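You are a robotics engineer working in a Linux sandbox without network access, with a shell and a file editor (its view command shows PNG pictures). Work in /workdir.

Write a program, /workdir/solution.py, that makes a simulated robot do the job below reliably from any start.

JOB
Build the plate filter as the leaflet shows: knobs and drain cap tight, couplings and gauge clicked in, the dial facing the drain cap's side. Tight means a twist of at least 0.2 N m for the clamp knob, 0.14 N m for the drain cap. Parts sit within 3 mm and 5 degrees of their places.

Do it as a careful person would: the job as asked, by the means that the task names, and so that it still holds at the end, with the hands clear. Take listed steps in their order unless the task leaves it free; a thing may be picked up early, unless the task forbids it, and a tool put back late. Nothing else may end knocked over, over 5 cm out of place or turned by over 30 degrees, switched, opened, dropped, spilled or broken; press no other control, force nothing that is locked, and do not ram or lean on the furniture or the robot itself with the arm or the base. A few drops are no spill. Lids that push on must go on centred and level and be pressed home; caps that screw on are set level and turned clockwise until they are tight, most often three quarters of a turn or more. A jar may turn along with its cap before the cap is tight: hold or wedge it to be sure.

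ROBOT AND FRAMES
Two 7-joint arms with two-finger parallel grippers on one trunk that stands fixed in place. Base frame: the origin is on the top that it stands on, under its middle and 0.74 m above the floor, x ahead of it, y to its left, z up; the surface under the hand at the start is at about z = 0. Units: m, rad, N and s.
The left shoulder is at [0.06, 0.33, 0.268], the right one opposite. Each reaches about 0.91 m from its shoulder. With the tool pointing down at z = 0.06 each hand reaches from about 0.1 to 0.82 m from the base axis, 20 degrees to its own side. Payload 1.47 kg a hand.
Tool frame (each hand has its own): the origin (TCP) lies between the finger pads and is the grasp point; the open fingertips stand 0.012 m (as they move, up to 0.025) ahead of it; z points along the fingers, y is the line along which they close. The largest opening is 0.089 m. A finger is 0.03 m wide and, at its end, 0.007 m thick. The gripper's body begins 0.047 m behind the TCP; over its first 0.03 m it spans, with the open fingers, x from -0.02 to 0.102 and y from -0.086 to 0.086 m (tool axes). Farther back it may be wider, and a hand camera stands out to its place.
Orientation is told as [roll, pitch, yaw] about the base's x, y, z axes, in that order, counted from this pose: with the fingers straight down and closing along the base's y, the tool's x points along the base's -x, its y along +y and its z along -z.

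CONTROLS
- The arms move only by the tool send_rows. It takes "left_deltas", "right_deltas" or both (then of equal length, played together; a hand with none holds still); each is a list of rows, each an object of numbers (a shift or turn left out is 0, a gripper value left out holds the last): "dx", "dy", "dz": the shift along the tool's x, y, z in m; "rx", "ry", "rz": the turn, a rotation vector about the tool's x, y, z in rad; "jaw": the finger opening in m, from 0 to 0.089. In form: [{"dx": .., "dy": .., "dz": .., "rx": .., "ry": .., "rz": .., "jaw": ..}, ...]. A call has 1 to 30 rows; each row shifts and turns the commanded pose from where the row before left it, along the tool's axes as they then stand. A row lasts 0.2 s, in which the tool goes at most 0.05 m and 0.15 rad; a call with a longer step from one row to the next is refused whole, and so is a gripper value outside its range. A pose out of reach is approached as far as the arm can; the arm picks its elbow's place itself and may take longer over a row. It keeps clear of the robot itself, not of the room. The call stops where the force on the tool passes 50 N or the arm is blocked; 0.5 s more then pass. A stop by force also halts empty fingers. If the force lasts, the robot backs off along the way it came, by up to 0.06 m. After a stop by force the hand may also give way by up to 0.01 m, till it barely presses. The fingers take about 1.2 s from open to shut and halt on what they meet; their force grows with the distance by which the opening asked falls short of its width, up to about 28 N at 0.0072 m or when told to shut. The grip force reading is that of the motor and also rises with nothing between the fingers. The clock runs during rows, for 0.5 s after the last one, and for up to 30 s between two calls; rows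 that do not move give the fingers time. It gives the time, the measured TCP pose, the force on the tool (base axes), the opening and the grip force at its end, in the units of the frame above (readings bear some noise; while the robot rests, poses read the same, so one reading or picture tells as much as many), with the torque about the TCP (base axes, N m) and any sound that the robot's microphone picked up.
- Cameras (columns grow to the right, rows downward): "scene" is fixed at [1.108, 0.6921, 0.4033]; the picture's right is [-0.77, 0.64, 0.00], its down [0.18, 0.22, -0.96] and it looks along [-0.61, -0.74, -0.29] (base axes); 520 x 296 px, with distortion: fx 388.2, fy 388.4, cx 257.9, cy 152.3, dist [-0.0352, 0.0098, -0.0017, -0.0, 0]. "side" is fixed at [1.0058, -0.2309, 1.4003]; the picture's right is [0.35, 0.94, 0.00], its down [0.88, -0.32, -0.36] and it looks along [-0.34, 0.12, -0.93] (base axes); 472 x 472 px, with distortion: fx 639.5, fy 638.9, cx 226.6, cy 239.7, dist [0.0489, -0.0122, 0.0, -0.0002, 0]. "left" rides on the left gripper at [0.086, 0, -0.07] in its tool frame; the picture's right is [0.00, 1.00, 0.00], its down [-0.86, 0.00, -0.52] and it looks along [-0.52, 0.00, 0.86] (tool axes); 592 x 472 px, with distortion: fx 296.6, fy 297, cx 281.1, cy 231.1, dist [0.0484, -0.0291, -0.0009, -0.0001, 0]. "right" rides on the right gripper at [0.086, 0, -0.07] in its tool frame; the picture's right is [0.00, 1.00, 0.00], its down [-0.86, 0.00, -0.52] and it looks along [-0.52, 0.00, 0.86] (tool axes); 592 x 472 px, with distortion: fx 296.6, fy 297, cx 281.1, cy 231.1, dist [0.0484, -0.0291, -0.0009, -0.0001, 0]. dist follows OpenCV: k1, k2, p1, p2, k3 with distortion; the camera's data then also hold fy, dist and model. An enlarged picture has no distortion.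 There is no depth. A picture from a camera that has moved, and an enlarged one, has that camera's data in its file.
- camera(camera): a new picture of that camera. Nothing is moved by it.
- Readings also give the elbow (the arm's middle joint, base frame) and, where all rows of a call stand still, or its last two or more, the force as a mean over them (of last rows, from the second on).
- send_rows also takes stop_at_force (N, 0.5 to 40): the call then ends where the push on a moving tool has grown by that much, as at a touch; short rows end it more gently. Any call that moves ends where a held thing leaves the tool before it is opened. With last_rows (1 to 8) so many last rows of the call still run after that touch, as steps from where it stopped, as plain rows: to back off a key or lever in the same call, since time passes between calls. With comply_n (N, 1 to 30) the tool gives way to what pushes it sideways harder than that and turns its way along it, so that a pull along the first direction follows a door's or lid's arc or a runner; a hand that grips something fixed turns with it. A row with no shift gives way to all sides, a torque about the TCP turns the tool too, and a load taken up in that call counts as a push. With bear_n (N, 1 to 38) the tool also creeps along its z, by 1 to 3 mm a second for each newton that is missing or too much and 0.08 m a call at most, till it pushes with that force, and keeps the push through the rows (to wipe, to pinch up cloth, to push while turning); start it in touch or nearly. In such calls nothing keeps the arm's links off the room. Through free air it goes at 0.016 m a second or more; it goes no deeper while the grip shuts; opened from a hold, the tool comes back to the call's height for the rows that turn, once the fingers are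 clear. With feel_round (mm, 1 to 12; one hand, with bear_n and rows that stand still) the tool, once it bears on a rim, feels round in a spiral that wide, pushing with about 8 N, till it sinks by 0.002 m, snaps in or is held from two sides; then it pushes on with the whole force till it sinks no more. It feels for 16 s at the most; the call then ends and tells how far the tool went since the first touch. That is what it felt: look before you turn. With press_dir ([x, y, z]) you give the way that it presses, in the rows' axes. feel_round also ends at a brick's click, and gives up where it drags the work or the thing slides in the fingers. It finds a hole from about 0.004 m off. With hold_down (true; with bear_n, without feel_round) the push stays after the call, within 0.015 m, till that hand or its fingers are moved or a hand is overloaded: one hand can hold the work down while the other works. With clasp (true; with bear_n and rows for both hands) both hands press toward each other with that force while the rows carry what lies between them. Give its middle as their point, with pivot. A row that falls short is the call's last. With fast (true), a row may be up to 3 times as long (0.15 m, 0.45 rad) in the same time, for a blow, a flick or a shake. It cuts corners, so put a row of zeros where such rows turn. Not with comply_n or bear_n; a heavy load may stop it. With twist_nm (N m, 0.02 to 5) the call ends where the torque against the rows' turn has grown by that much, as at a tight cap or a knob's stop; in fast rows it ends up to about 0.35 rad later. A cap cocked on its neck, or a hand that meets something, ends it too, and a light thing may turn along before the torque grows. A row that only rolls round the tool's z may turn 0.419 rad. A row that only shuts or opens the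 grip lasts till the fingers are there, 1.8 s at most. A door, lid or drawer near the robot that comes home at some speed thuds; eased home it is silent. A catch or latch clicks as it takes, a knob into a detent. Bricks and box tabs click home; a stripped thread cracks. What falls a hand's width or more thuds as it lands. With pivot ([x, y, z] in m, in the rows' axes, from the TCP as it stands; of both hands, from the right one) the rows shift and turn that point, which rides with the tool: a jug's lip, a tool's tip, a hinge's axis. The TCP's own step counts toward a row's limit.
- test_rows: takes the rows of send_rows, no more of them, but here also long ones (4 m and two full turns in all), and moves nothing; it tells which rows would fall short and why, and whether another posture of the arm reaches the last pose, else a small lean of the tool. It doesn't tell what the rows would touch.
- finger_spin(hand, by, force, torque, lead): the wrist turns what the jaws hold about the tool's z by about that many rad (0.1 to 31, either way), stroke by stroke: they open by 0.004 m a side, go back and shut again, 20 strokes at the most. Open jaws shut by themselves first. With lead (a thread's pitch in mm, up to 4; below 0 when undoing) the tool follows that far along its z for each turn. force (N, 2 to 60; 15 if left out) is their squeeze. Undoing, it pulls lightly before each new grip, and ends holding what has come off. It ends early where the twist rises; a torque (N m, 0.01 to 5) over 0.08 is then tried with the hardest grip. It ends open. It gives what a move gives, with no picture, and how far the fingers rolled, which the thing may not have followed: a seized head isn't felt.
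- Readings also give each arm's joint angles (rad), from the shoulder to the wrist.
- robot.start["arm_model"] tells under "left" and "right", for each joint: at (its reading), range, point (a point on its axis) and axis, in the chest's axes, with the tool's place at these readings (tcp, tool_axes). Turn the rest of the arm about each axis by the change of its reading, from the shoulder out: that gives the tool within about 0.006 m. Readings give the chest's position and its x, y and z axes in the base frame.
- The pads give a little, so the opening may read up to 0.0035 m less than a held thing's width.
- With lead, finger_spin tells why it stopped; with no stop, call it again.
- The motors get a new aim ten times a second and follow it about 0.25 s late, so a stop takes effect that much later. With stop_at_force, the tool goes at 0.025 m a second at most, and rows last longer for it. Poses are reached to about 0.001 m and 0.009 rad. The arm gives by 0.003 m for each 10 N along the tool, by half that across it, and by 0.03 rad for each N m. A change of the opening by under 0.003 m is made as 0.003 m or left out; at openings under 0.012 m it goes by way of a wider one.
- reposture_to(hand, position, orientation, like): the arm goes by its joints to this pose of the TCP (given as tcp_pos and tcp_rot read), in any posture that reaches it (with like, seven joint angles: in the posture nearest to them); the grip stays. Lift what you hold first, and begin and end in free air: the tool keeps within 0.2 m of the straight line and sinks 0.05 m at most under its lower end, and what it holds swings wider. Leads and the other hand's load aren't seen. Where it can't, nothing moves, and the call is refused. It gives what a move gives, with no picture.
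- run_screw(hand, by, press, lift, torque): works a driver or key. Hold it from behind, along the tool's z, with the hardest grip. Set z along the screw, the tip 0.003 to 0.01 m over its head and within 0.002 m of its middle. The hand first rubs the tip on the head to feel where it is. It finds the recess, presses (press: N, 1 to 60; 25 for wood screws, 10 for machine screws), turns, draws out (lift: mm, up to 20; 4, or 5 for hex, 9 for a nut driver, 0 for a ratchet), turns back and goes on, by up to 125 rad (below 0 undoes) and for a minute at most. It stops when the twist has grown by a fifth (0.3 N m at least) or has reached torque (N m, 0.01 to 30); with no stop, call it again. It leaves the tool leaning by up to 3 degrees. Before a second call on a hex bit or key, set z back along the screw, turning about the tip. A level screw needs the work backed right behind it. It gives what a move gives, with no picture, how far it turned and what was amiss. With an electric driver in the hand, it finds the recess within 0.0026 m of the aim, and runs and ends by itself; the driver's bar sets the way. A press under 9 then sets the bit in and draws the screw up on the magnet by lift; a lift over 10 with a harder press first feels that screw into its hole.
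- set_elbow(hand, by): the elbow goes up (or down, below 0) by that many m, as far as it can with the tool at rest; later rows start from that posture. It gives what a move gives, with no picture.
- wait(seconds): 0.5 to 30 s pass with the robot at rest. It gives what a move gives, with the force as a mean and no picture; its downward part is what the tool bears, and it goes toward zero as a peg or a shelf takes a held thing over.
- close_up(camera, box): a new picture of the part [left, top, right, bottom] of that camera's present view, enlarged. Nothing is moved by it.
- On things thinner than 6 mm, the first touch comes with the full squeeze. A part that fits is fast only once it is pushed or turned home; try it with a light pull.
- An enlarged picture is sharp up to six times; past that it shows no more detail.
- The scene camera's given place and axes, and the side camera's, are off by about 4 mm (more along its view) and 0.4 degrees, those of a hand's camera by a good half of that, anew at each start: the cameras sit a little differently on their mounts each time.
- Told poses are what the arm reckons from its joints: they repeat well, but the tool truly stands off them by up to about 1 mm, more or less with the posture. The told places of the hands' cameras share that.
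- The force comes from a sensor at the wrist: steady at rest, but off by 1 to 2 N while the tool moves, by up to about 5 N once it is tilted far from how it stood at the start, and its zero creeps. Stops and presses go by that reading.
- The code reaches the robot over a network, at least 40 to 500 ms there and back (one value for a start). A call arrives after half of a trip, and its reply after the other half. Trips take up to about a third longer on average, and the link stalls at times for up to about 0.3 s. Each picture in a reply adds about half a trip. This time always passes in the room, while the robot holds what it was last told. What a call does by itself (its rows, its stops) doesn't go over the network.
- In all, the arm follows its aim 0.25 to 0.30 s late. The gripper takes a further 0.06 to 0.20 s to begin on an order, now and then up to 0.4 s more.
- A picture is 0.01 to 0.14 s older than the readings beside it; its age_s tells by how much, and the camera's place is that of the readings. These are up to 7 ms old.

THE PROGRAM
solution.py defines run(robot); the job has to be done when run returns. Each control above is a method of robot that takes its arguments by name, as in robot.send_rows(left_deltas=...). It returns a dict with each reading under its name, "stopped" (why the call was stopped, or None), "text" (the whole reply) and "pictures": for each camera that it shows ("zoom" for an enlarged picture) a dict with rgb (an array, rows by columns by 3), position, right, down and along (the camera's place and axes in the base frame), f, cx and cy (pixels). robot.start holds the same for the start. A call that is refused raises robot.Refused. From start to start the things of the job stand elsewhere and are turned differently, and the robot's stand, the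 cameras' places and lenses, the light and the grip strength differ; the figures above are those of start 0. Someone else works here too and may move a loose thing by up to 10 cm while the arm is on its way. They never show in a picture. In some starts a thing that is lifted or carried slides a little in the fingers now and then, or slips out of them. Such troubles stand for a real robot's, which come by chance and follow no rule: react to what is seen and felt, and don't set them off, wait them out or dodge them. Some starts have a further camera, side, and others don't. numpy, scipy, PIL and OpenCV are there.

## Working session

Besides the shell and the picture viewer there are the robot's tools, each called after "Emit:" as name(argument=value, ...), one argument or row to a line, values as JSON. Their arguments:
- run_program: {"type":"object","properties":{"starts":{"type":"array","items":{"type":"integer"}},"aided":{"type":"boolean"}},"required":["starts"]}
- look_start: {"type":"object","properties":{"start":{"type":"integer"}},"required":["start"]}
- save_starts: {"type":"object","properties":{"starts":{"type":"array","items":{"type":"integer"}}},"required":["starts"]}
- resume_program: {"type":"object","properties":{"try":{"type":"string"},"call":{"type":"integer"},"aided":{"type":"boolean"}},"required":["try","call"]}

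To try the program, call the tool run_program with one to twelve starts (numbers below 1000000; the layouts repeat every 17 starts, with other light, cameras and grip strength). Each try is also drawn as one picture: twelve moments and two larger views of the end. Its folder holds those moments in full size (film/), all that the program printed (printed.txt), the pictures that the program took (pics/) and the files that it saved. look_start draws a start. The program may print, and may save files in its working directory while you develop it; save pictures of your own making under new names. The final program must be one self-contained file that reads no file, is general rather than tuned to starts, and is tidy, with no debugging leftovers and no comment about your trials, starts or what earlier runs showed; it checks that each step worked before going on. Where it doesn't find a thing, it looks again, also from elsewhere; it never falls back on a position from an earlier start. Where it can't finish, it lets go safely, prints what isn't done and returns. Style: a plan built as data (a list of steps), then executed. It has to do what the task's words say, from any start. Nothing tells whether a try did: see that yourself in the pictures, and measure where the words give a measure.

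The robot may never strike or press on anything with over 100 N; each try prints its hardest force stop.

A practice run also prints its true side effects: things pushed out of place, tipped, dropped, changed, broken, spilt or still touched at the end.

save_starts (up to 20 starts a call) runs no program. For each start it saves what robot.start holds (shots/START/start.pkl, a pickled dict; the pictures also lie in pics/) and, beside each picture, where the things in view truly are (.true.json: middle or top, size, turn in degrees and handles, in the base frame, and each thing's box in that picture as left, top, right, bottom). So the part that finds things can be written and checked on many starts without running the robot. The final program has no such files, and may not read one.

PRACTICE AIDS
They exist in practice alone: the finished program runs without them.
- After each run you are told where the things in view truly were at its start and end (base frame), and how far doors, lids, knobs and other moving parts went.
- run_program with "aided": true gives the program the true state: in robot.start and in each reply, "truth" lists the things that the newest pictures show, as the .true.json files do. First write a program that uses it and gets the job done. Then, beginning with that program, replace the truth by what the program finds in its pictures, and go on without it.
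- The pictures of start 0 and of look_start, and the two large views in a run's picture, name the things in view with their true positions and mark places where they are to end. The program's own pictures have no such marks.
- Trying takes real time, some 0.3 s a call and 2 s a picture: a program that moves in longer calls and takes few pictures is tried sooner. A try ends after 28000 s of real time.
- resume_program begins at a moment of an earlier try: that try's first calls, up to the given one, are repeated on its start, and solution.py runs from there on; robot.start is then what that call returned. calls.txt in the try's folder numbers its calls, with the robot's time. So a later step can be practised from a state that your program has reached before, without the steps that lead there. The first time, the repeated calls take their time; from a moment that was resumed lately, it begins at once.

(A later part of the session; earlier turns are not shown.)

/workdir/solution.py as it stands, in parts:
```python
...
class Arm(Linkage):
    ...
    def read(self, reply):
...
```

```bash
cd /workdir && sed -n 1300,1760p solution.py
```

```text
def spins_of(kind, pose):
    return spread(12) if kind.family == "knob" and tilt_of(pose) > 0.8 else SPINS[kind.family]


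# ---------------------------------------------------------------- the bench: what is where, and getting about

CLEARANCE = 12 * MM
STANDING = np.array([1.5 * MM, 1.5 * MM, 0.4 * MM, 0.001, 0.001, 0.02])
SURE, LIKELY = 0.5, 0.38      # scores of a fit


def overhead(yaw, lean=0.35):
    """The tool's axes with its camera toward a heading; the default lean makes the camera look straight down."""
    return tool_axes(yaw, lean * np.cross(-Z, heading(yaw)))


def eye_of(tool):
    return apply(tool, CAMERA)


class Bench:
    def __init__(self, robot):
        self.arms = [Arm(robot, "left"), Arm(robot, "right")]
        self.base = self.mat = self.leaflet = None
        self.loose, self.built, self.mistakes, self.lost = [], [], [], []

    def things(self, without=None):
        parts = [(p.kind.shape, p.pose) for p in self.loose + self.built if p is not without]
        return [(BASE, self.base), *parts]

    def clutter(self, without=None):
        boards = [self.leaflet] if self.leaflet is not None else [self.mat @ at(-140, y) for y in (-200, 200)]
        room = [(ROOM, self.mat), (MAT_SHAPE, self.mat)] + [(LEAFLET, board @ LEAFLET_LEAN) for board in boards]
        return Clutter(room + self.things(without))

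    def set_base(self, pose):
        """Take note of where the base stands now; what is built on it goes along."""
        level = frame(axes_from(Z, pose[:3, 1]), (*pose[:2, 3], self.mat[2, 3]))
        for part in self.built:
            part.pose = level @ inverse(self.base) @ part.pose
        self.base = level

    def built_at(self, kind, seat):
        """The part that has been put in a seat, if any."""
        place, within = apply(self.base, seat[:3, 3]), (0.01 if kind.family in ("plate", "pad") else 0.02)
        return next((p for p in self.built if p.kind is kind and np.linalg.norm(p.pose[:3, 3] - place) < within), None)

    # ---- moving

    def park(self, arm):
        if not arm.parked():
            self.travel(arm, arm.parking, OPEN)

    def go(self, arm, goal, jaw=None, then=()):
        """Up, across and down to a pose, ready for the poses to follow, with the other arm out of the way."""
        for each in self.arms:
            if each is not arm:
                self.park(each)
        self.travel(arm, goal, jaw, then)

    def travel(self, arm, goal, jaw, then=()):
        clutter, opening = self.clutter(), max(arm.opening, jaw or 0)
        for height in np.arange(0.06, 0.42, 0.02):
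            a, b = (raised(pose, max(height - pose[2, 3], 0)) for pose in (arm.aim, goal))
            if all(clutter.gaps(arm, pose, opening, arm.load)[0] > CLEARANCE for pose in [a, *arm.between(a, b, 0.015, 0.15)]):
                break
        if jaw is not None and jaw > arm.opening and apart(a, arm.aim)[0] > 0.01:
            arm.move(a)
        if apart(arm.aim, goal)[0] > 0.06 or apart(arm.aim, goal)[1] > 0.4:
            if not arm.can_follow([a, b, goal]):
                arm.move(raised(a, max(0.3 - a[2, 3], 0)))
                a = b = raised(b, max(0.25 - b[2, 3], 0))
                if trouble := trouble_with(arm.reposture, b):
                    arm.shunned.append(goal)
                    raise trouble
        if arm.roam([a, b, goal], jaw, then) and not arm.is_at(goal):
            arm.move(goal)
        if not arm.is_at(goal):
            arm.shunned.append(goal)
            raise Trouble(f"the {arm.side} hand did not get to where it was sent")

    # ---- looking

    def viewpoints(self, arm, point, distance, near, without=None, leans=(0.35, 0, -0.3)):
        """Clear poses from which an arm's camera sees a point, those most like another pose first."""
        clutter, hiding, yaw = self.clutter(), self.clutter(without), yaw_and_lean(near[:3, :3])[0]
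        poses = [looking_at(point, overhead(yaw + spin, lean), distance + farther)
                 for spin in spread(12) for lean in leans for farther in (0, 0.06)]
        costs = [arm.strain(pose) + 0.3 * abs(arm.roll_at(pose) - arm.roll_at(near)) + 0.4 * apart(pose, near)[1]
                 + 5 * (np.linalg.norm(eye_of(pose) - point) - distance) for pose in poses]
        for k in np.argsort(costs):
            if np.isfinite(costs[k]) and clutter.gaps(arm, poses[k], OPEN, arm.load)[0] > CLEARANCE + 3 * MM:
                if hiding.in_sight(point, eye_of(poses[k])):
                    yield poses[k]

    def look_from(self, arm, pose, point, radius, without=None, jaw=OPEN):
        self.go(arm, pose, jaw)
        view = arm.look(point, radius)
        view.in_the_way = self.things(without)
        return view

    def look_twice(self, arm, point, radius, near, without=None, distance=0.17, jaw=OPEN):
        """Pictures of a place from two sides; the hand ends up turned much like a given pose."""
        poses = self.viewpoints(arm, point, distance, near, without)
        last = next(poses, None)
        if last is None:
            raise Trouble("no view of the place")
        aside = itertools.islice((p for p in poses if angle_between(eye_of(p) - point, eye_of(last) - point) > 0.45), 4)
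        first = sorted(aside, key=lambda pose: abs(arm.roll_at(pose) - arm.roll))[:1]
        return [self.look_from(arm, pose, point, radius, without, jaw) for pose in (*first, last)]

    def nearest_arm(self, point):
        return min(self.arms, key=lambda arm: flat_distance(arm.shoulder, point))

    def arm_for(self, point):
        """The arm that is at a place already, or else the nearest."""
        return next((arm for arm in self.arms if flat_distance(arm.pose[:3, 3], point) < 0.12), self.nearest_arm(point))

    # ---- finding the base and the parts

    def locate_base(self):
        arm, other = self.arms
        for each in self.arms:
            each.move(raised(each.aim, max(0.33 - each.aim[2, 3], 0)), jaw=OPEN)
        other.roam([other.parking])
        height, width = arm.lens["rgb"].shape[:2]
        for x, y, yaw in ((0.53, 0.03, 0), (0.5, 0.03, -0.8), (0.45, -0.12, -0.4), (0.55, 0.2, 0), (0.4, 0.1, 0.5)):
            arm.roam([looking_at(np.array([x, y, 0]), overhead(yaw), 0.41)])
            views = [arm.picture([0.15 * width, 0, 0.85 * width, 0.7 * height]), *arm.panorama()]
            base, score = find_base(views)
            if score > SURE:
                self.base = self.mat = frame(axes_from(Z, base[:3, 1]), (*base[:2, 3], MAT_THICKNESS * MM))
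                return
        raise Trouble("the base is not to be seen")

    def recover_base(self, arm):
        """Find the base afresh, from farther off. Gives how it has moved."""
        before, middle = self.base, apply(self.base, (0.03, 0, 0.04))
        views = self.look_twice(arm, middle, 0.17, arm.pose, distance=0.28, jaw=None)
        for view in views:
            view.in_the_way = arm.carried(view.tool)
        fits = []
        for guess in (pose for pose in (before, find_base(views)[0]) if pose is not None):
            for view in views:
                view.in_the_way = arm.carried(view.tool) + [(p.kind.shape, guess @ inverse(before) @ p.pose) for p in self.built]
            fits.append(fit(BASE, guess, views, STANDING * (4, 4, 1, 1, 1, 3)))
        base, score = max(fits, key=lambda f: f[1])
        if score < LIKELY:
            raise Trouble("the base is not to be seen")
        self.set_base(base)
        return self.base @ inverse(before)

    def calibrate(self, arm):
        """Learn how a hand's camera sits on its mount, from pictures taken all round that have the base now left, now right."""
        middle = apply(self.base, (0.02, 0, 0.04))
        ahead = np.arctan2(*(middle - arm.shoulder)[1::-1])
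        looks = ((-2.0, 0.3, 0.11), (-1.2, 0, 0.11), (-0.4, 0.65, -0.11), (0.4, 0.35, 0.11), (1.2, 0, -0.11), (2.0, 0.45, -0.11))
        poses = [looking_at(middle, overhead(ahead + spin, lean), 0.27) @ frame(p=Y * aside) for spin, lean, aside in looks]
        views = [self.look_from(arm, pose, middle, 0.115) for pose in poses[::-1 if arm.roll > 0 else 1] if arm.strain(pose) < 2]
        if len(views) < 3:
            raise Trouble(f"the {arm.side} camera can't get round the base")
        for view in views:
            view.in_the_way = []
        trials = []
        for spin, shift in ((0, 0), (-0.012, 0), (0.012, 0), (0, 2.5 * MM), (0, -2.5 * MM)):
            for view in views:
                view.camera = view.told
            base, score = fit(BASE, shifted(spun(self.base, spin), X * shift), views, STANDING, COARSE, calibrate=True)
            trials.append((score, base, inverse(views[0].told) @ views[0].camera))
        score, base, mount_error = max(trials, key=lambda trial: trial[0])
        if score < SURE:
            raise Trouble(f"the {arm.side} camera gives no clear picture of the base")
        arm.mount_error, arm.gains = mount_error, mat_gains(views, self.mat)
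        self.set_base(base)
        self.mat = self.base

    def scan(self, arm, height=0.36, offset=0.0):
        """Pictures of an arm's side of the bench, taken from straight above."""
        places = [apply(self.mat, (0.03 + offset, y + offset, 0)) for y in np.linspace(-0.37, 0.41, 7)]
        views = []
        for place in sorted((p for p in places if self.nearest_arm(p) is arm), key=lambda p: arm.sign * p[1]):
            poses = [looking_at(place, overhead(yaw), height) for yaw in (-np.pi / 2, np.pi / 2)]
            pose = min(poses, key=lambda p: arm.strain(p) + 0.3 * abs(arm.roll_at(p) - arm.roll))
            self.go(arm, raised(pose, max(0.05 - self.clutter().gaps(arm, pose, OPEN)[0] - 0.02, 0) * 3), OPEN)
            views += arm.panorama()
        return views

    def survey(self):
        self.locate_base()
        views = []
        for arm in self.arms:
            self.calibrate(arm)
            views += self.scan(arm)
        self.leaflet = find_leaflet(views, self.mat)
        for arm in self.arms if self.leaflet is not None else ():
            arm.edge = apply(self.leaflet @ LEAFLET_LEAN, LEAFLET_EDGE)
        self.take_stock(views)
        if self.missing():
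            self.take_stock([view for arm in self.arms[::-1] for view in self.scan(arm, 0.3, 0.04)])

    def missing(self):
        return [kind for kind in KINDS.values() if sum(p.kind is kind for p in self.loose + self.built) < kind.count]

    def take_stock(self, views, least=0.42):
        """Look in these pictures for the parts whose places aren't known; a fit has to score at least so much."""
        for view in views:
            view.in_the_way = [(BASE, self.base)] + [(p.kind.shape, p.pose) for p in self.built]
        for part in find_parts(views, self.missing(), self.base, self.leaflet, self.loose + self.built, least):
            doubted = any(p.kind is part.kind and flat_distance(p.middle, part.middle) < 0.01 and part.score < p.score + 0.1
                          for p in self.mistakes)
            if part.kind in self.missing() and not doubted:
                self.loose.append(part)

    def search_round(self, place):
        """Look for what is missing about the place where it was last known to be."""
        arm, place = self.nearest_arm(place), np.array([*place[:2], self.mat[2, 3]])
        views, eyes = [], []
        for pose in self.viewpoints(arm, place + Z * 0.05, 0.27, arm.pose):
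            if all(np.linalg.norm(eye_of(pose) - eye) > 0.13 for eye in eyes):
                self.go(arm, pose, OPEN)
                views += arm.panorama()
                eyes.append(eye_of(pose))
            if len(eyes) == 3:
                break
        self.take_stock(views)

    def stock_of(self, kind):
        """The loose parts of a kind, after a search for any that are lost."""
        while self.lost:
            self.search_round(self.lost.pop())
        for height, offset, least in ((0.33, 0.0, 0.38), (0.27, -0.04, 0.3)):
            if not any(p.kind is kind for p in self.loose):
                self.take_stock([view for arm in self.arms for view in self.scan(arm, height, offset)], least)
                self.mistakes.clear()
        parts = [p for p in self.loose if p.kind is kind]
        if not parts:
            raise Hopeless(f"no {kind.name} is to be seen")
        return parts

    def examine(self, arm, part, near, jaw):
        """Measure a loose part from close by. Gives False, and forgets it, if it isn't there."""
        kind = part.kind
        views = self.look_twice(arm, part.middle, kind.shape.reach + 0.02, near, part, jaw=jaw)
        level = apply(part.pose, kind.shape.skin)[:, 2].min()
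        guesses = (part.pose, recognise(kind, part.middle, views, level, 0.014).pose)
        seen = polished(max((measure(kind, guess, views) for guess in guesses), key=lambda p: p.score), views)
        if seen.score < LIKELY:
            self.loose.remove(part)
            self.mistakes.append(part)
            self.lost.append(part.middle)
            return False
        part.pose, part.score = levelled(seen.pose), seen.score
        afloat, = self.clutter(part).distance(part.pose[None, :3, 3])
        if kind.family == "pad" and abs(afloat) < 2.5 * MM:      # it lies on something that is known
            part.pose = levelled(raised(part.pose, -afloat), 0.11)
        return True


# ---------------------------------------------------------------- choosing how a part gets to its place

LET_GO_ABOVE = {"pad": 3.8 * MM, "coupling": 6 * MM, "gauge": 4 * MM}      # the fingers needn't fit lower than this
DETOUR_COST = 2.0


@dataclass(eq=False)
class Route:
    """One hand takes a part up and puts it down: in its seat, or else on the mat."""
    part: Part
    pick: Hold
    put: Hold
    seat: np.ndarray
    final: bool
    cost: float


def pick_hold(clutter, arm, grip, kind, pose):
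    return best_hold(clutter, arm, grip, pose, spins_of(kind, pose), (WIDE, NARROW))


def seat_hold(clutter, arm, grip, kind, seat, picked_at):
    """The hold that puts a part in its seat: a knob with room left to turn it, the gauge facing the right way."""
    def bias(spin):
        if kind.family == "knob":
            return 0.5 * abs(arm.roll_at(spun(seat, spin) @ grip.tool) + 2.0)
        return 2 * (kind.family == "gauge") * angle_between(heading(spin), heading(picked_at))
    spins = spread(24) if kind.family in ("knob", "gauge") else SPINS[kind.family]
    return best_hold(clutter, arm, grip, raised(seat, LET_GO_ABOVE.get(kind.family, 0)), picked_at + spins, (NARROW,), bias)


def direct_route(bench, part, seat, arms):
    kind, clutter, best = part.kind, bench.clutter(part), None
    for grip, arm in itertools.product(sorted(GRIPS[kind.family], key=lambda g: g.cost), arms):
        bound = best.cost - 0.3 if best else np.inf
        if grip.cost > bound:
            break
        pick = pick_hold(clutter, arm, grip, kind, squared_up(kind, part.pose))
        put = pick and grip.cost + pick.cost < bound and seat_hold(clutter, arm, grip, kind, seat, pick.spin)
        if put and (not best or grip.cost + pick.cost + put.cost < best.cost):
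            best = Route(part, pick, put, seat, True, grip.cost + pick.cost + put.cost)
    return best


def free_spots(bench, clutter, kind):
    """Places on the mat with room for a part, well apart; first those that both arms reach with ease."""
    grid = itertools.product(range(MAT[0] + 35, MAT[1] - 34, 12), range(MAT[2] + 35, MAT[3] - 34, 12), [0])
    grid = apply(bench.mat, np.array(list(grid)) * MM)
    grid = grid[clutter.distance(grid + Z * 4 * MM) > 3 * MM]
    standing = clutter.cloud[clutter.cloud[:, 2] > bench.mat[2, 3] + 2 * MM]
    room = KDTree(standing[:, :2]).query(grid[:, :2])[0] - kind.shape.reach
    stretch = np.max([np.linalg.norm(grid - arm.shoulder, axis=1) for arm in bench.arms], axis=0)
    spots = []
    for k in np.argsort(stretch - 4 * np.minimum(room, 0.03)):
        if room[k] > 5 * MM and all(flat_distance(grid[k], spot) > 0.045 for spot in spots):
            spots.append(grid[k])
    return spots


def lying_at(kind, R, spot):
    pose = resting(kind, R, spot, spot[2] + 0.5 * MM)
    return squared_up(kind, shifted(pose, (spot - apply(pose, kind.shape.middle)) * LEVEL))


def best_few(holds, count):
    """The best few holds of each arm, with the hand leant in as many ways as there are."""
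    chosen = {}
    for hold in sorted(filter(None, holds), key=lambda hold: hold.cost + hold.grip.cost):
        chosen.setdefault(hold.arm, {}).setdefault(tuple(hold.grip.tool[:3, 0].round(2)), hold)
    return [hold for ways in chosen.values() for hold in list(ways.values())[:count]]


def onward_holds(bench, clutter, kind, seat, spot):
    """Holds that lead on from the mat: to the seat, or at a higher cost to standing upright on a spot."""
    facing = np.pi * (kind.family == "gauge")
    seating = best_few((seat_hold(clutter, arm, g, kind, seat, facing)
                        for arm in bench.arms for g in GRIPS[kind.family] if g.cost < 1.2), 2)
    upright = lying_at(kind, np.eye(3), spot)
    righting = best_few((best_hold(clutter, arm, g, upright, SPINS[kind.family], (NARROW,))
                         for arm in bench.arms for g in SPARE_GRIPS.get(kind.family, []) if kind.family in ("knob", "cap")), 2)
    return seating + [replace(hold, cost=hold.cost + 2 * DETOUR_COST) for hold in righting]


def detour(bench, part, seat, arms, usable):
    """A route to a spot on the mat from which the part can go on."""
    kind, clutter = part.kind, bench.clutter(part)
    spots = free_spots(bench, clutter, kind)[:14]
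    firsts = best_few((pick_hold(clutter, arm, g, kind, squared_up(kind, part.pose)) for arm in arms for g in usable), 5)
    if not firsts or not spots:
        return None
    lasts, best = onward_holds(bench, clutter, kind, seat, spots[0]), None
    for tried, spot in enumerate(spots):
        for pose in (lying_at(kind, R, spot) for R in rests(kind)):
            if tilt_of(pose) > tilt_of(part.pose) + 0.6 and kind.family not in ("coupling", "gauge"):
                continue
            onward = ((last, pick_hold(clutter, last.arm, last.grip, kind, pose)) for last in lasts
                      if not best or last.cost + last.grip.cost < best.cost - 0.5)
            rest = min((last.cost + last.grip.cost + pick.cost for last, pick in onward if pick), default=np.inf)
            for pick in firsts:
                cost = rest + pick.cost + pick.grip.cost
                if cost < (best.cost - 0.2 if best else np.inf):
                    put = best_hold(clutter, pick.arm, pick.grip, pose, spins_of(kind, pose), (NARROW,))
                    if put and (not best or cost + put.cost < best.cost):
                        best = Route(part, pick, put, pose, False, cost + put.cost)
        if best and best.cost < 3 + 2 * tried:
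            break
    return best


def best_route(bench, parts, seat, arms):
    """The easiest way for one of these parts toward a seat, or None."""
    family, routes = parts[0].kind.family, [route for part in parts if (route := direct_route(bench, part, seat, arms))]
    if min((route.cost for route in routes), default=np.inf) > DETOUR_COST + 2:
        usable = GRIPS[family] + SPARE_GRIPS.get(family, [])
        routes += [route for part in parts if (route := detour(bench, part, seat, arms, usable))]
    if not routes:
        routes = [route for part in parts if (route := detour(bench, part, seat, arms, awkward_grips(family)))]
    return min(routes, key=lambda route: route.cost + DETOUR_COST * (not route.final), default=None)


# ---------------------------------------------------------------- carrying a part to its seat

SQUEEZE = {"pad": 4 * MM}
SHORT = {"plate": 1.8 * MM, "head": 2 * MM, "pad": 6.5 * MM, "knob": 1.5 * MM, "cap": 2.5 * MM,
         "coupling": PLUG * MM - 5 * MM, "gauge": PLUG * MM - 5 * MM}     # a part that gets this near its seat is in it
PLAY = {        # how far from its seat a seated part may seem to be: across, below, above (mm), and its tilt
    "plate": (3.2, 3, 2.8, 0.05), "head": (3.2, 3, 2.8, 0.05), "pad": (2.8, 3.5, 4.5, 0.06), "cap": (3.2, 3.5, 2.8, 0.12),
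    "knob": (4, 12, 3, 0.15), "coupling": (5, 3, 11, 0.3), "gauge": (5, 3, 11, 0.3),
}
STACKED = ("plate", "pad", "head")
IN_HAND = np.array([1.5 * MM, 0.7 * MM, 1.0 * MM, 0.01, 0.05, 0.03])
NUDGES = [0 * X] + [radius * heading(angle) for radius in (0.7 * MM, 1.3 * MM) for angle in np.radians([0, 180, 120, 300, 60, 240])]
TOUCH = 3.5
GIVE_DOWN, GIVE_ACROSS = 0.6 * MM, 0.15 * MM      # by which the arm yields for each newton


def reach_down(bench, arm, tool, opening, above=0.035):
    """Bring the open fingers down to a pose, feeling for anything in their way."""
    bench.go(arm, raised(tool, above), opening, [tool])
    arm.settle(raised(tool, above))
    for _ in range(2):
        if arm.move(tool, shift=4 * MM, stop_at_force=TOUCH + 1) or arm.height_over(tool) < 1.5 * MM:
            return
    arm.shunned.append(tool)
    raise Astray("something is in the fingers' way")


def withdraw(arm, opening, by=0.035):
    arm.load = None
    arm.set_jaw(opening)
    arm.move(raised(arm.aim, by), shift=12 * MM)


def take(bench, part, hold):
    arm, width = hold.arm, hold.grip.width
    reach_down(bench, arm, hold.tool, hold.opening)
    arm.set_jaw(width - SQUEEZE.get(part.kind.family, 7.5 * MM))
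    if not -3 * MM < arm.opening - width < 3.5 * MM:
        arm.shunned.append(hold.tool)
        raise Trouble(f"the fingers missed the {part.kind.name}")
    held = inverse(arm.pose) @ squared_up(part.kind, part.pose)
    bench.loose.remove(part)
    arm.load = Part(part.kind, shifted(held, -Y * (inverse(arm.pose) @ hold.tool)[1, 3]))
    arm.move(raised(arm.aim, 0.03), shift=10 * MM)


def check_load(bench, arm):
    """Measure how the load sits in the fingers now: it may slide and pivot, and the gauge may roll on its rim."""
    kind, pose = arm.load.kind, arm.pose @ arm.load.pose
    view = arm.look(apply(pose, kind.shape.middle), kind.shape.reach + 0.008)
    view.in_the_way = bench.things()
    axes, rolls = axes_from(pose[:3, 2], arm.pose[:3, 1]), kind.family == "gauge"
    slack = IN_HAND * (1, 1, 1, 1 + 9 * rolls, 1, 1)
    best = fit(kind.shape, pose, [view], slack, COARSE[1 - rolls:], axes)
    for shift, pivot in itertools.product((0, 4 * MM, -4 * MM), (0, 0.2, -0.2)) if best[1] < SURE + 0.08 else ():
        guess = arm.pose @ frame(turn(Y * pivot), X * shift) @ arm.load.pose
        trial = fit(kind.shape, guess, [view], 2 * slack, COARSE, axes)
        if trial[1] > best[1] + 0.07:
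            best = trial
    if best[1] > LIKELY:
        arm.load.pose = inverse(arm.pose) @ best[0]


def check_base(bench, arm, place):
    """Measure the base from here, or the head if the place is on it. Gives how that differs from what was known."""
    head = next((p for p in bench.built if p.kind.family == "head" and flat_distance(p.middle, place) < 0.02), None)
    shape, known = (head.kind.shape, head.pose) if head else (BASE, bench.base)
    view = arm.look(place, 0.07 if head else 0.1)
    view.in_the_way = bench.things(head)[1:] + arm.carried(arm.pose)
    seen, score = fit(shape, known, [view], STANDING, COARSE[1:])
    if score < LIKELY:
        return bench.recover_base(arm)
    change = seen @ inverse(known)
    bench.set_base(change @ bench.base)
    return change


def lower(arm, tool, short):
    """Lower the load gently; where it catches, try a hair to one side, away from what pushes it. Gives whether it got there."""
    centre, zero = raised(tool, -0.5 * MM), arm.force
    for nudge in NUDGES:
        goal = shifted(centre, nudge)
        if nudge.any():
```

```bash
cd /workdir && sed -n 1760,2250p solution.py
```

```text
        if nudge.any():
            arm.move(raised(goal, arm.height_over(goal) + 1.2 * MM), shift=2 * MM)
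            centre = shifted(centre, (arm.force - zero) * LEVEL * GIVE_ACROSS)
        arm.move(goal, shift=3 * MM, stop_at_force=TOUCH)
        if arm.height_over(tool) < short:
            return True
    return False


def feel_in(arm, tool, short):
    """Lower the load onto the rim of its seat and feel round till it sinks in. Gives whether it did."""
    arm.move(tool, shift=3 * MM, stop_at_force=TOUCH)
    if arm.height_over(tool) > short:
        arm.send([{"dz": 0.0}], bear_n=9, feel_round=3, press_dir=(-Z @ arm.pose[:3, :3]).tolist())
        if flat_distance(arm.pose[:3, 3], tool[:3, 3]) > 3.5 * MM:      # the load has tipped in the fingers: draw it upright
            arm.move(raised(tool, arm.height_over(tool) + MM), shift=2 * MM, stop_at_force=3 * TOUCH)
            return False
    return arm.height_over(tool) < short


def put_down(bench, route):
    """Line the load up over its seat by eye and lower it there. The fingers stay shut."""
    arm, kind = route.put.arm, route.part.kind
    on_base = inverse(bench.base) @ spun(route.seat, route.put.spin - route.pick.spin)
    on_rods = route.final and kind.family in ("plate", "head")
    above = (ROD_TOP + 8) * MM - on_base[2, 3] if on_rods else 0.022
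    tool = spun(route.seat, route.put.spin) @ route.put.grip.tool
    bench.go(arm, raised(tool, above), then=[tool])
    for _ in range(3):
        check_load(bench, arm)
        seat = bench.base @ on_base
        if route.final:
            seat = check_base(bench, arm, seat[:3, 3]) @ seat
        tool = seat @ inverse(arm.load.pose)
        if apart(tool, route.put.tool)[1] > 0.1 and bench.clutter().gaps(arm, tool, route.put.opening)[0] < 0:
            raise Trouble(f"the {kind.name} has turned in the fingers")
        if apart(raised(tool, above), arm.pose)[0] > 0.01:
            bench.go(arm, raised(tool, above))
            continue
        arm.settle(raised(tool, above), finely=route.final)
        way_in = feel_in if route.final and kind.family not in STACKED else lower
        if way_in(arm, tool, SHORT[kind.family] if route.final else 10 * MM):
            return
        arm.move(raised(arm.aim, above - arm.height_over(tool)), shift=8 * MM)
    raise Trouble(f"the {kind.name} would not go down into place")


def let_go(arm, parts, width):
    part = Part(arm.load.kind, arm.pose @ arm.load.pose)
    parts.append(part)
    withdraw(arm, width + NARROW)
    return part


def sight(bench, arm, part, twice=False):
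    """Measure a part on the filter; one that stands up from it is looked at aslant."""
    kind, point, slack = part.kind, part.middle, LOOSE * (0.3, 0.3, 0.3, 0.2, 0.2, 1)
    if twice:
        views = bench.look_twice(arm, point, kind.shape.reach + 0.012, arm.pose, part)
    else:
        leans = (0.35, 0, -0.3) if kind.family in STACKED else (-0.1, -0.3)
        pose = next(bench.viewpoints(arm, point, 0.17, arm.pose, part, leans), arm.pose)
        views = [bench.look_from(arm, pose, point, kind.shape.reach + 0.012, part)]
    spins = (0, -0.35, 0.35) if kind.family in ("knob", "gauge") else (0,)
    return max((measure(kind, spun(part.pose, spin), views, COARSE, slack) for spin in spins), key=lambda p: p.score), views


def is_seated(seen, seat):
    across, below, above, tilt = PLAY[seen.kind.family]
    x, y, z = (seen.pose[:3, 3] - seat[:3, 3]) / MM
    return seen.score > LIKELY and np.hypot(x, y) < across and -below < z < above and tilt_of(seen.pose) < tilt


def confirm_seated(bench, arm, part, seat):
    """See that a part that was let go of lies in its seat. If not, it counts as loose again."""
    for twice in (False, True):
        seen, views = sight(bench, arm, part, twice)
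        if is_seated(seen, seat):
            part.pose = raised(seen.pose, (seat[2, 3] - seen.pose[2, 3]) * (part.kind.family in STACKED))
            return
    bench.built.remove(part)
    seen = max(seen, recognise(part.kind, part.middle, views, seat[2, 3], 0.012), key=lambda p: p.score)
    if seen.score > SURE:
        bench.loose.append(seen)
    else:
        bench.lost.append(part.middle)
    raise Trouble(f"the {part.kind.name} did not stay in its seat")


def in_seat(bench, kind, seat):
    """The part in a seat, if any. One that has gone missing may have dropped into it, or onto it."""
    if bench.built_at(kind, seat) is None and kind in bench.missing():
        pose = bench.base @ seat
        seen, views = sight(bench, bench.arm_for(pose[:3, 3]), Part(kind, pose), twice=True)
        seen = max(seen, recognise(kind, seen.middle, views, pose[2, 3], 0.012), key=lambda p: p.score)
        if seen.score > SURE + 0.05 and (is_seated(seen, pose) or seen.pose[2, 3] > pose[2, 3]):
            (bench.built if is_seated(seen, pose) else bench.loose).append(seen)
    return bench.built_at(kind, seat)


def choose_route(bench, kind, seat):
    """The way for a part of this kind, planned anew once the part has been seen from close by."""
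    for _ in range(5):
        parts = bench.stock_of(kind)
        route = best_route(bench, parts, seat, bench.arms)
        part = route.part if route else min(parts, key=lambda p: p.score)
        arm = route.pick.arm if route else bench.nearest_arm(part.middle)
        if bench.examine(arm, part, route.pick.tool if route else arm.pose, max(route.pick.opening if route else 0, 0.05)):
            if route := best_route(bench, [part], seat, [arm]):
                return route
    raise Trouble(f"there is no clear way to take the {kind.name} to its place")


def bring(bench, kind, seat):
    """Get a part into its seat, by way of the mat if need be. Gives the route, with the part still held."""
    for _ in range(5):
        route = choose_route(bench, kind, bench.base @ seat)
        take(bench, route.part, route.pick)
        put_down(bench, route)
        if route.final:
            return route
        let_go(route.put.arm, bench.loose, route.put.grip.width)
    raise Trouble(f"the {kind.name} won't lie so that it can be fitted")


def fit_part(bench, kind, seat):
    """Lay a part in its seat and see that it stays there."""
    part = in_seat(bench, kind, seat)
    arm = bench.arm_for(apply(bench.base, seat[:3, 3]))
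    if part is None:
        put = bring(bench, kind, seat).put
        arm, part = put.arm, let_go(put.arm, bench.built, put.grip.width)
    confirm_seated(bench, arm, part, bench.base @ seat)


def seated(bench, kind, seat):
    """The part in a seat; if it has come out, it is fitted again."""
    if bench.built_at(kind, seat) is None:
        fit_part(bench, kind, seat)
    return bench.built_at(kind, seat)


def lay_aside(bench, arm):
    """Put the load down on a free spot of the mat, turned as it would rest there."""
    kind, clutter = arm.load.kind, bench.clutter()
    now = arm.pose @ arm.load.pose
    hold = Grip(inverse(arm.load.pose), arm.opening, 0)
    for spot in free_spots(bench, clutter, kind):
        for R in sorted(rests(kind), key=lambda R: np.linalg.norm(rotvec_of(R.T @ now[:3, :3]))):
            pose = lying_at(kind, R, spot)
            put = best_hold(clutter, arm, hold, pose, spins_of(kind, pose), (NARROW,))
            if put and put.cost < 2.5:
                bench.go(arm, raised(put.tool, 0.022))
                arm.move(raised(put.tool, -2 * MM), shift=3 * MM, stop_at_force=TOUCH)
                let_go(arm, bench.loose, arm.opening)
                return
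    raise Trouble(f"there is no room to put the {kind.name} down")


def clear_hands(bench, trouble):
    """After trouble: get the hands up and empty, and note where things may have gone astray."""
    for arm in (arm for arm in bench.arms if not arm.parked()):
        if arm.load and not isinstance(trouble, Slipped):
            try:
                lay_aside(bench, arm)
                continue
            except Slipped:
                pass
            except Trouble:
                arm.move(raised(arm.aim, -arm.aim[2, 3]), shift=5 * MM, stop_at_force=TOUCH)
        if arm.load or isinstance(trouble, Astray):
            bench.lost.append(arm.pose[:3, 3])
        withdraw(arm, max(arm.opening, arm.jaw + 7.5 * MM) + NARROW)


# ---------------------------------------------------------------- screwing down and pressing home

PITCH = 1.25 * MM
KNOB_TWIST, CAP_TWIST = 0.36, 0.26      # N m, with a margin over what counts as tight
KNOB_GRIP = GRIPS["knob"][0]
FLAT = np.pi / 3


def roll(arm, angle, step=0.349, **options):
    """Turn the hand about its own z. Gives False if the twist ended that early."""
    count = int(np.ceil(abs(angle) / step - 1e-6))
    aim = spun(arm.aim, angle)
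    if count and not arm.send([{"rz": angle / count}] * count, **options):
        return False
    if apart(aim, arm.pose)[0] < 1.7 * MM:
        arm.aim = aim
    return True


def upright_on(seat, pose):
    """A pose on a seat's axis, with the height and the turn of another."""
    return frame(axes_from(Z, pose[:3, 1]), (*seat[:2, 3], pose[2, 3]))


def knob_tool(arm, knob, wanted_roll):
    """The pose that holds a knob across its flats with the wrist rolled no less than wanted, and least so."""
    tools = [spun(knob.pose, spin) @ KNOB_GRIP.tool for spin in SPINS["knob"]]
    return min(tools, key=lambda tool: (arm.roll_at(tool) - wanted_roll) % (2 * np.pi))


def turn_knob(bench, arm, knob, angle, limit, step):
    """Turn a knob clockwise by up to an angle, in one stroke. Gives whether it resisted with the twist given."""
    tool = knob_tool(arm, knob, max(-ROLL_LIMIT, min(-angle / 2 - FLAT / 2, arm.roll - FLAT)))
    if apart(tool, arm.pose)[0] < 4 * MM:
        roll(arm, FLAT * np.round((arm.roll_at(tool) - arm.roll) / FLAT))
        arm.settle(tool)
    else:
        reach_down(bench, arm, tool, KNOB_GRIP.width + WIDE, 0.022)
    zero, before = arm.twist, arm.pose
    arm.set_jaw(KNOB_GRIP.width - 8 * MM)
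    if abs(arm.opening - KNOB_GRIP.width) > 3.5 * MM:
        raise Trouble("the fingers missed the knob")
    free = roll(arm, min(angle, ROLL_LIMIT - arm.roll), step, twist_nm=max(limit - (arm.twist - zero), 0.05))
    resisted = not free or arm.twist - zero > 0.8 * limit
    turned = (yaw_and_lean(before[:3, :3])[0] - yaw_and_lean(arm.pose[:3, :3])[0] + 0.2) % (2 * np.pi) - 0.2
    knob.pose = raised(spun(knob.pose, -turned), -PITCH * turned / (2 * np.pi))
    arm.set_jaw(KNOB_GRIP.width + 10 * MM)
    return resisted


def measure_knob(bench, arm, knob, seat):
    """See how far down a knob is on its rod, and how it is turned."""
    withdraw(arm, KNOB_GRIP.width + WIDE, 0.03)
    confirm_seated(bench, arm, knob, bench.base @ seat)
    knob.pose = upright_on(bench.base @ seat, knob.pose)


def start_knob(bench, kind, seat):
    """Set a knob on its rod and run it down till it is nearly on the head."""
    knob = in_seat(bench, kind, seat)
    if knob is None:
        arm = bring(bench, kind, seat).put.arm
        roll(arm, FLAT * np.floor((ROLL_LIMIT - arm.roll) / FLAT), bear_n=3)
        knob = Part(kind, upright_on(bench.base @ seat, arm.pose @ arm.load.pose))
        knob.pose[2, 3] = (bench.base @ seat)[2, 3] - 0.8 * PITCH
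        bench.built.append(knob)
        arm.load = None
        arm.set_jaw(KNOB_GRIP.width + 10 * MM)
    else:
        arm = bench.nearest_arm(knob.middle)
    goal = bench.base[2, 3] + (HEAD_SEAT + HEAD_THICKNESS + 0.9) * MM
    for _ in range(3):
        resisted = False
        while not resisted and knob.pose[2, 3] > goal + 0.15 * MM:
            angle = (knob.pose[2, 3] - goal) / PITCH * 2 * np.pi
            resisted = turn_knob(bench, arm, knob, min(angle, 5 * FLAT), 0.3, 0.349)
        measure_knob(bench, arm, knob, seat)
        if knob.pose[2, 3] < goal + 1.2 * MM:
            return knob
    raise Trouble("the knob does not run down its rod")


def tighten_knobs(bench, kind, seats):
    """Tighten the two knobs by turns, so that the head stays level, till both resist."""
    knobs = [bench.built_at(kind, seat) or start_knob(bench, kind, seat) for seat in seats]
    arm = bench.arm_for(knobs[-1].middle)
    firm = 0
    for knob in itertools.islice(itertools.cycle(knobs[::-1]), 36):
        firm = firm + 1 if turn_knob(bench, arm, knob, 2.1, KNOB_TWIST, 0.15) else 0
        if firm == 3:
            break
    else:
        raise Trouble("the knobs do not get tight")
    for knob, seat in zip(knobs, seats):
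        measure_knob(bench, arm, knob, seat)
        if knob.pose[2, 3] > bench.base[2, 3] + (HEAD_SEAT + HEAD_THICKNESS + 2) * MM:
            raise Trouble("a knob is stuck above the head")


def cap_stroke(bench, cap):
    """The arm and the longest clear run of tool poses, a clockwise turn of the cap, that the stack leaves room for."""
    clutter, best = bench.clutter(cap), (None, [], np.inf)
    for arm, hold in itertools.product(bench.arms, CAP_TURNING_GRIPS):
        run = []
        for spin in np.arange(1.5, -1.51, -0.1):
            tool = frame(bench.base[:3, :3] @ turn(Z * spin), cap.pose[:3, 3]) @ hold.tool
            clear = arm.strain(tool) < 1.3 and clutter.gaps(arm, tool, hold.width + NARROW)[0] > 3 * MM
            run = run + [tool] if clear and (not run or abs(arm.roll_at(tool) - arm.roll_at(run[-1])) < 1) else []
            cost = hold.cost + 8 / max(len(run), 0.1) + max(map(arm.strain, run[::4]), default=0)
            if len(run) > 3 and cost < best[2]:
                best = arm, run, cost
    if best[0] is None:
        raise Trouble("there is no room to turn the drain cap")
    return best[:2]


CAP_TURNING_GRIPS = [grip(25.7, h, lean=lean, camera=camera, cost=0.1 * abs(h - 6) + 0.01 * lean)
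                     for lean, h in ((0, 7), (12, 7), (20, 7), (28, 7), (36, 7)) for camera in (0, 180)]


def tighten_cap(bench, kind, seat):
    """Turn the cap down stroke by stroke, with the hand leaning away from the stack, till it resists twice over."""
    cap, width = seated(bench, kind, seat), CAP_TURNING_GRIPS[0].width
    cap.pose = upright_on(bench.base @ seat, cap.pose)
    arm, run = cap_stroke(bench, cap)
    bench.go(arm, raised(run[0], 0.03), width + WIDE, run[::3])
    change = check_base(bench, arm, cap.middle)
    run = [change @ tool for tool in run]
    reach_down(bench, arm, run[0], width + NARROW, 0.03)
    firm, turned = 0, 0.0
    while firm < 2:
        if turned > 10 * np.pi:
            raise Trouble("the drain cap does not get tight")
        zero = arm.twist
        arm.set_jaw(width - 8 * MM)
        if abs(arm.opening - width) > 3 * MM:
            raise Trouble("the fingers missed the drain cap")
        free = arm.move(*(raised(tool, -MM) for tool in run[1:]), twist_nm=max(CAP_TWIST - (arm.twist - zero), 0.05))
        firm = 0 if free else firm + 1
        arm.set_jaw(width + NARROW)
        reached = min(range(len(run)), key=lambda k: apart(run[k], arm.pose)[1])
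        turned += 0.1 * max(reached, 1)
        run = [raised(tool, -0.1 * reached * PITCH / (2 * np.pi)) for tool in run]
        if firm < 2:
            arm.move(*run[reached::-1])
    withdraw(arm, width + NARROW)
    confirm_seated(bench, arm, cap, bench.base @ seat)


PRESS_FORCE = 46
PRESS_GRIPS = {"coupling": grip(12, 28.2), "gauge": grip(0, 74)}      # fingertips on the collar, astride the barb; on the rim
DIAL_GRIP = grip(18.2, 54, camera=90)


def hold_from_above(bench, part, grip, spins):
    """The easiest hold of either arm on a part that stands in its seat."""
    pose, clutter = upright_on(part.pose, part.pose), bench.clutter(part)
    holds = [hold for arm in bench.arms if (hold := best_hold(clutter, arm, grip, pose, spins, (NARROW,)))]
    if not holds:
        raise Trouble(f"there is no clear way down to the {part.kind.name}")
    return min(holds, key=lambda hold: hold.cost + 0.5 * hold.arm.parked())


def push_straight(arm, home):
    """Push down, harder step by step, till there is a click, and ease off. Gives whether there was, and how far above home.

    The arm bends sideways and the hand tips under the load, which would jam the part: each step takes that back.
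    """
    tip = frame(p=Z * fingertip(arm.opening))
    rest, start, told, zero, lead = arm.pose, arm.pose @ tip, arm.pose, arm.force, 0 * X
    for _ in range(16):
        force, now = arm.force - zero, apply(arm.pose, tip[:3, 3])
        if "snap" in arm.reply["text"] or force[2] > PRESS_FORCE - 2:
            break
        drift = (0.3 * (now - start[:3, 3]) - force * GIVE_ACROSS) * LEVEL
        lead = lead - 0.4 * drift
        goal = frame(home[:3, :3], now + lead - drift - Z * GIVE_DOWN * min(5, PRESS_FORCE - force[2])) @ inverse(tip)
        told = told @ inverse(arm.pose) @ goal
        if not arm.send([row_between(arm.pose, goal)]):
            told = arm.pose
            break
    clicked, height = "snap" in arm.reply["text"], arm.height_over(home)
    arm.aim = told
    arm.move(raised(rest, 2 * MM), shift=0.02)
    return clicked, height


def press_home(bench, kind, seat):
    """Press a plugged-in part down with the fingertips till it clicks, or is as deep as its seat lets it go."""
    part, grip = seated(bench, kind, seat), PRESS_GRIPS[kind.family]
    hold = hold_from_above(bench, part, grip, spread(12))
    arm, astride = hold.arm, kind.family == "coupling"
    bench.go(arm, raised(hold.tool, 0.03), astride * (grip.width + WIDE))
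    if astride:
        check_base(bench, arm, part.middle)
    seat = bench.base @ seat
    home = frame(hold.tool[:3, :3], seat[:3, 3] + Z * grip.tool[2, 3])
    above = raised(home, max(part.pose[2, 3] - seat[2, 3], 0) + 4 * MM)
    reach_down(bench, arm, above, astride * (grip.width + WIDE), 0.024)
    arm.set_jaw(grip.width)
    arm.move(raised(home, -7 * MM), shift=3 * MM, stop_at_force=TOUCH)
    if arm.height_over(home) < -3.5 * MM:
        bench.built.remove(part)
        raise Astray(f"the {kind.name} is not in its socket")
    clicked, depth = push_straight(arm, home)
    withdraw(arm, astride * (grip.width + NARROW))
    part.pose = upright_on(seat, raised(part.pose, seat[2, 3] + depth - part.pose[2, 3]))
    if not clicked or abs(depth) > 2.5 * MM:
        confirm_seated(bench, arm, part, seat)
        if depth > 1.5 * MM:
            raise Trouble(f"the {kind.name} has not clicked in")


def dial_error(bench, gauge):
    """By how much the dial is turned, anticlockwise, from facing the drain's side."""
    x, y, _ = gauge.pose[:3, 0] @ bench.base[:3, :3]
    return np.arctan2(y, x)


def face_dial(bench, kind, seat):
    """Turn the gauge in its socket till its dial faces the drain's side."""
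    for allowed in (0.03, 0.04, 0.05, 0.06):
        fit_part(bench, kind, seat)
        gauge = bench.built_at(kind, seat)
        error = dial_error(bench, gauge)
        if abs(error) < allowed:
            return
        hold = hold_from_above(bench, gauge, DIAL_GRIP, spread(2))
        arm = hold.arm
        reach_down(bench, arm, hold.tool, DIAL_GRIP.width + WIDE)
        arm.set_jaw(DIAL_GRIP.width - 4 * MM)
        before = arm.roll
        roll(arm, np.clip(error, -ROLL_LIMIT - arm.roll, ROLL_LIMIT - arm.roll), 0.1, twist_nm=0.25)
        gauge.pose = spun(gauge.pose, before - arm.roll)
        withdraw(arm, DIAL_GRIP.width + WIDE)
    raise Trouble("the dial won't face the drain cap's side")


# ---------------------------------------------------------------- the plan

HEAD_SEAT = PEDESTAL_TOP + 5 * LAYER
ATTEMPTS = 6


def seat_at(x, y, z):
    return frame(p=np.array([x, y, z]) * MM)


@dataclass
class Step:
    outcome: str
    action: callable
    part: str = None
    seat: np.ndarray = None

    def do(self, bench):
        self.action(bench, *((KINDS[self.part], self.seat) if self.part else ()))


def make_plan():
    """The leaflet's steps. Seats are told from the base: x toward the drain, y along the rods."""
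    plan = [Step("bench surveyed", Bench.survey)]
    layers = (("feed", "coarse"), ("drain", "coarse"), ("feed", "fine"), ("drain", "fine"), ("feed", "fine"))
    for k, (plate, pad) in enumerate(layers):
        height = PEDESTAL_TOP + k * LAYER
        plan += [Step(f"layer {k + 1}: {plate} plate on the rods", fit_part, f"{plate} plate", seat_at(0, 0, height)),
                 Step(f"layer {k + 1}: {pad} pad in its plate", fit_part, f"{pad} pad", seat_at(0, 0, height + PLATE_FLOOR))]
    rods = np.array([seat_at(0, side * ROD_SPAN, ROD_TOP - 2.5) for side in (-1, 1)])
    red, blue = (seat_at(PORT_X, side * PORT_SPAN, PORT_TOP - PLUG) for side in (-1, 1))
    gauge = seat_at(0, 0, HEAD_SEAT + HEAD_TOP - PLUG)
    return plan + [
        Step("head on the stack", fit_part, "head", seat_at(0, 0, HEAD_SEAT)),
        Step("first knob on its rod", start_knob, "knob", rods[0]),
        Step("second knob on its rod", start_knob, "knob", rods[1]),
        Step("knobs tight", tighten_knobs, "knob", rods),
        Step("drain cap on the drain", fit_part, "drain cap", seat_at(PORT_X, 0, BASE_TOP + 3)),
        Step("drain cap tight", tighten_cap, "drain cap", seat_at(PORT_X, 0, BASE_TOP + 1.5)),
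        Step("red coupling in its port", fit_part, "red coupling", red),
        Step("red coupling clicked in", press_home, "red coupling", red),
        Step("blue coupling in its port", fit_part, "blue coupling", blue),
        Step("blue coupling clicked in", press_home, "blue coupling", blue),
        Step("gauge in the head", fit_part, "gauge", gauge),
        Step("dial toward the drain cap's side", face_dial, "gauge", gauge),
        Step("gauge clicked in", press_home, "gauge", gauge),
        Step("dial still toward the drain cap's side", face_dial, "gauge", gauge),
    ]


def execute(bench, step):
    """Do a step, trying again after trouble. Gives whether it is done."""
    for _ in range(ATTEMPTS):
        trouble = trouble_with(step.do, bench)
        if trouble is None:
            return True
        print(f"{step.outcome}: {trouble}")
        if further := trouble_with(clear_hands, bench, trouble):
            trouble_with(clear_hands, bench, further)
        if isinstance(trouble, Hopeless):
            break
    return False


def run(robot):
    bench, plan = Bench(robot), make_plan()
    done = list(itertools.takewhile(lambda step: execute(bench, step), plan))
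    if bench.base is not None:
        for arm in bench.arms:
            trouble_with(bench.park, arm)
    left = [step.outcome for step in plan[len(done):]]
    print("Not done: " + "; ".join(left) if left else "The plate filter is built.")
```

```bash
cd /workdir && python - <<'E'
import ast,re,collections
src=open('solution.py').read()
t=ast.parse(src)
names=collections.Counter(re.findall(r'[A-Za-z_][A-Za-z_0-9]*',src))
defs=set()
for n in ast.walk(t):
    if isinstance(n,(ast.FunctionDef,ast.ClassDef)): defs.add(n.name)
    if isinstance(n,ast.Name) and isinstance(n.ctx,ast.Store): defs.add(n.id)
    if isinstance(n,ast.Attribute) and isinstance(n.ctx,ast.Store): defs.add(n.attr)
    if isinstance(n,ast.alias): defs.add(n.asname or n.name)
print('once only:',[d for d in defs if names[d]==1])
# unused locals / args
for f in ast.walk(t):
    if isinstance(f,ast.FunctionDef):
        st={n.id for n in ast.walk(f) if isinstance(n,ast.Name) and isinstance(n.ctx,ast.Store)}|{a.arg for a in f.args.args}
        ld={n.id for n in ast.walk(f) if isinstance(n,ast.Name) and isinstance(n.ctx,ast.Load)}
        u=st-ld-{'_','self'}
        if u: print(f.name,u)
print('max line',max(map(len,src.splitlines())), sum(len(l)>130 for l in src.splitlines()))
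for w in ('open(','truth','pickle','print(','start 0','trial','debug','imwrite'):
    print(w,[i+1 for i,l in enumerate(src.splitlines()) if w in l])
E
ls; ls runs 2>/dev/null | tail -3
```

```text
once only: []
max line 133 4
open( []
truth []
pickle []
print( [2229, 2244]
start 0 []
trial [748, 749, 1463, 1468, 1469, 1734, 1735, 1736]
debug []
imwrite []
__pycache__
build.py
cal.py
col.py
cov.py
dev.py
dims.py
dims2.py
drift.py
e1.py
e2.py
ed.py
ex.py
fx.py
ikk.py
kin.py
lf.py
mont.py
off.py
pics
q.py
runs
sc.py
shots
solution.py
src
src_032
src_035
src_036
src_037
start0
t1.py
tb.py
trace.py.txt
tri.py
tt.py
up.py
up2.py
v
xl.py
040_start116
040_start117
040_start118
```

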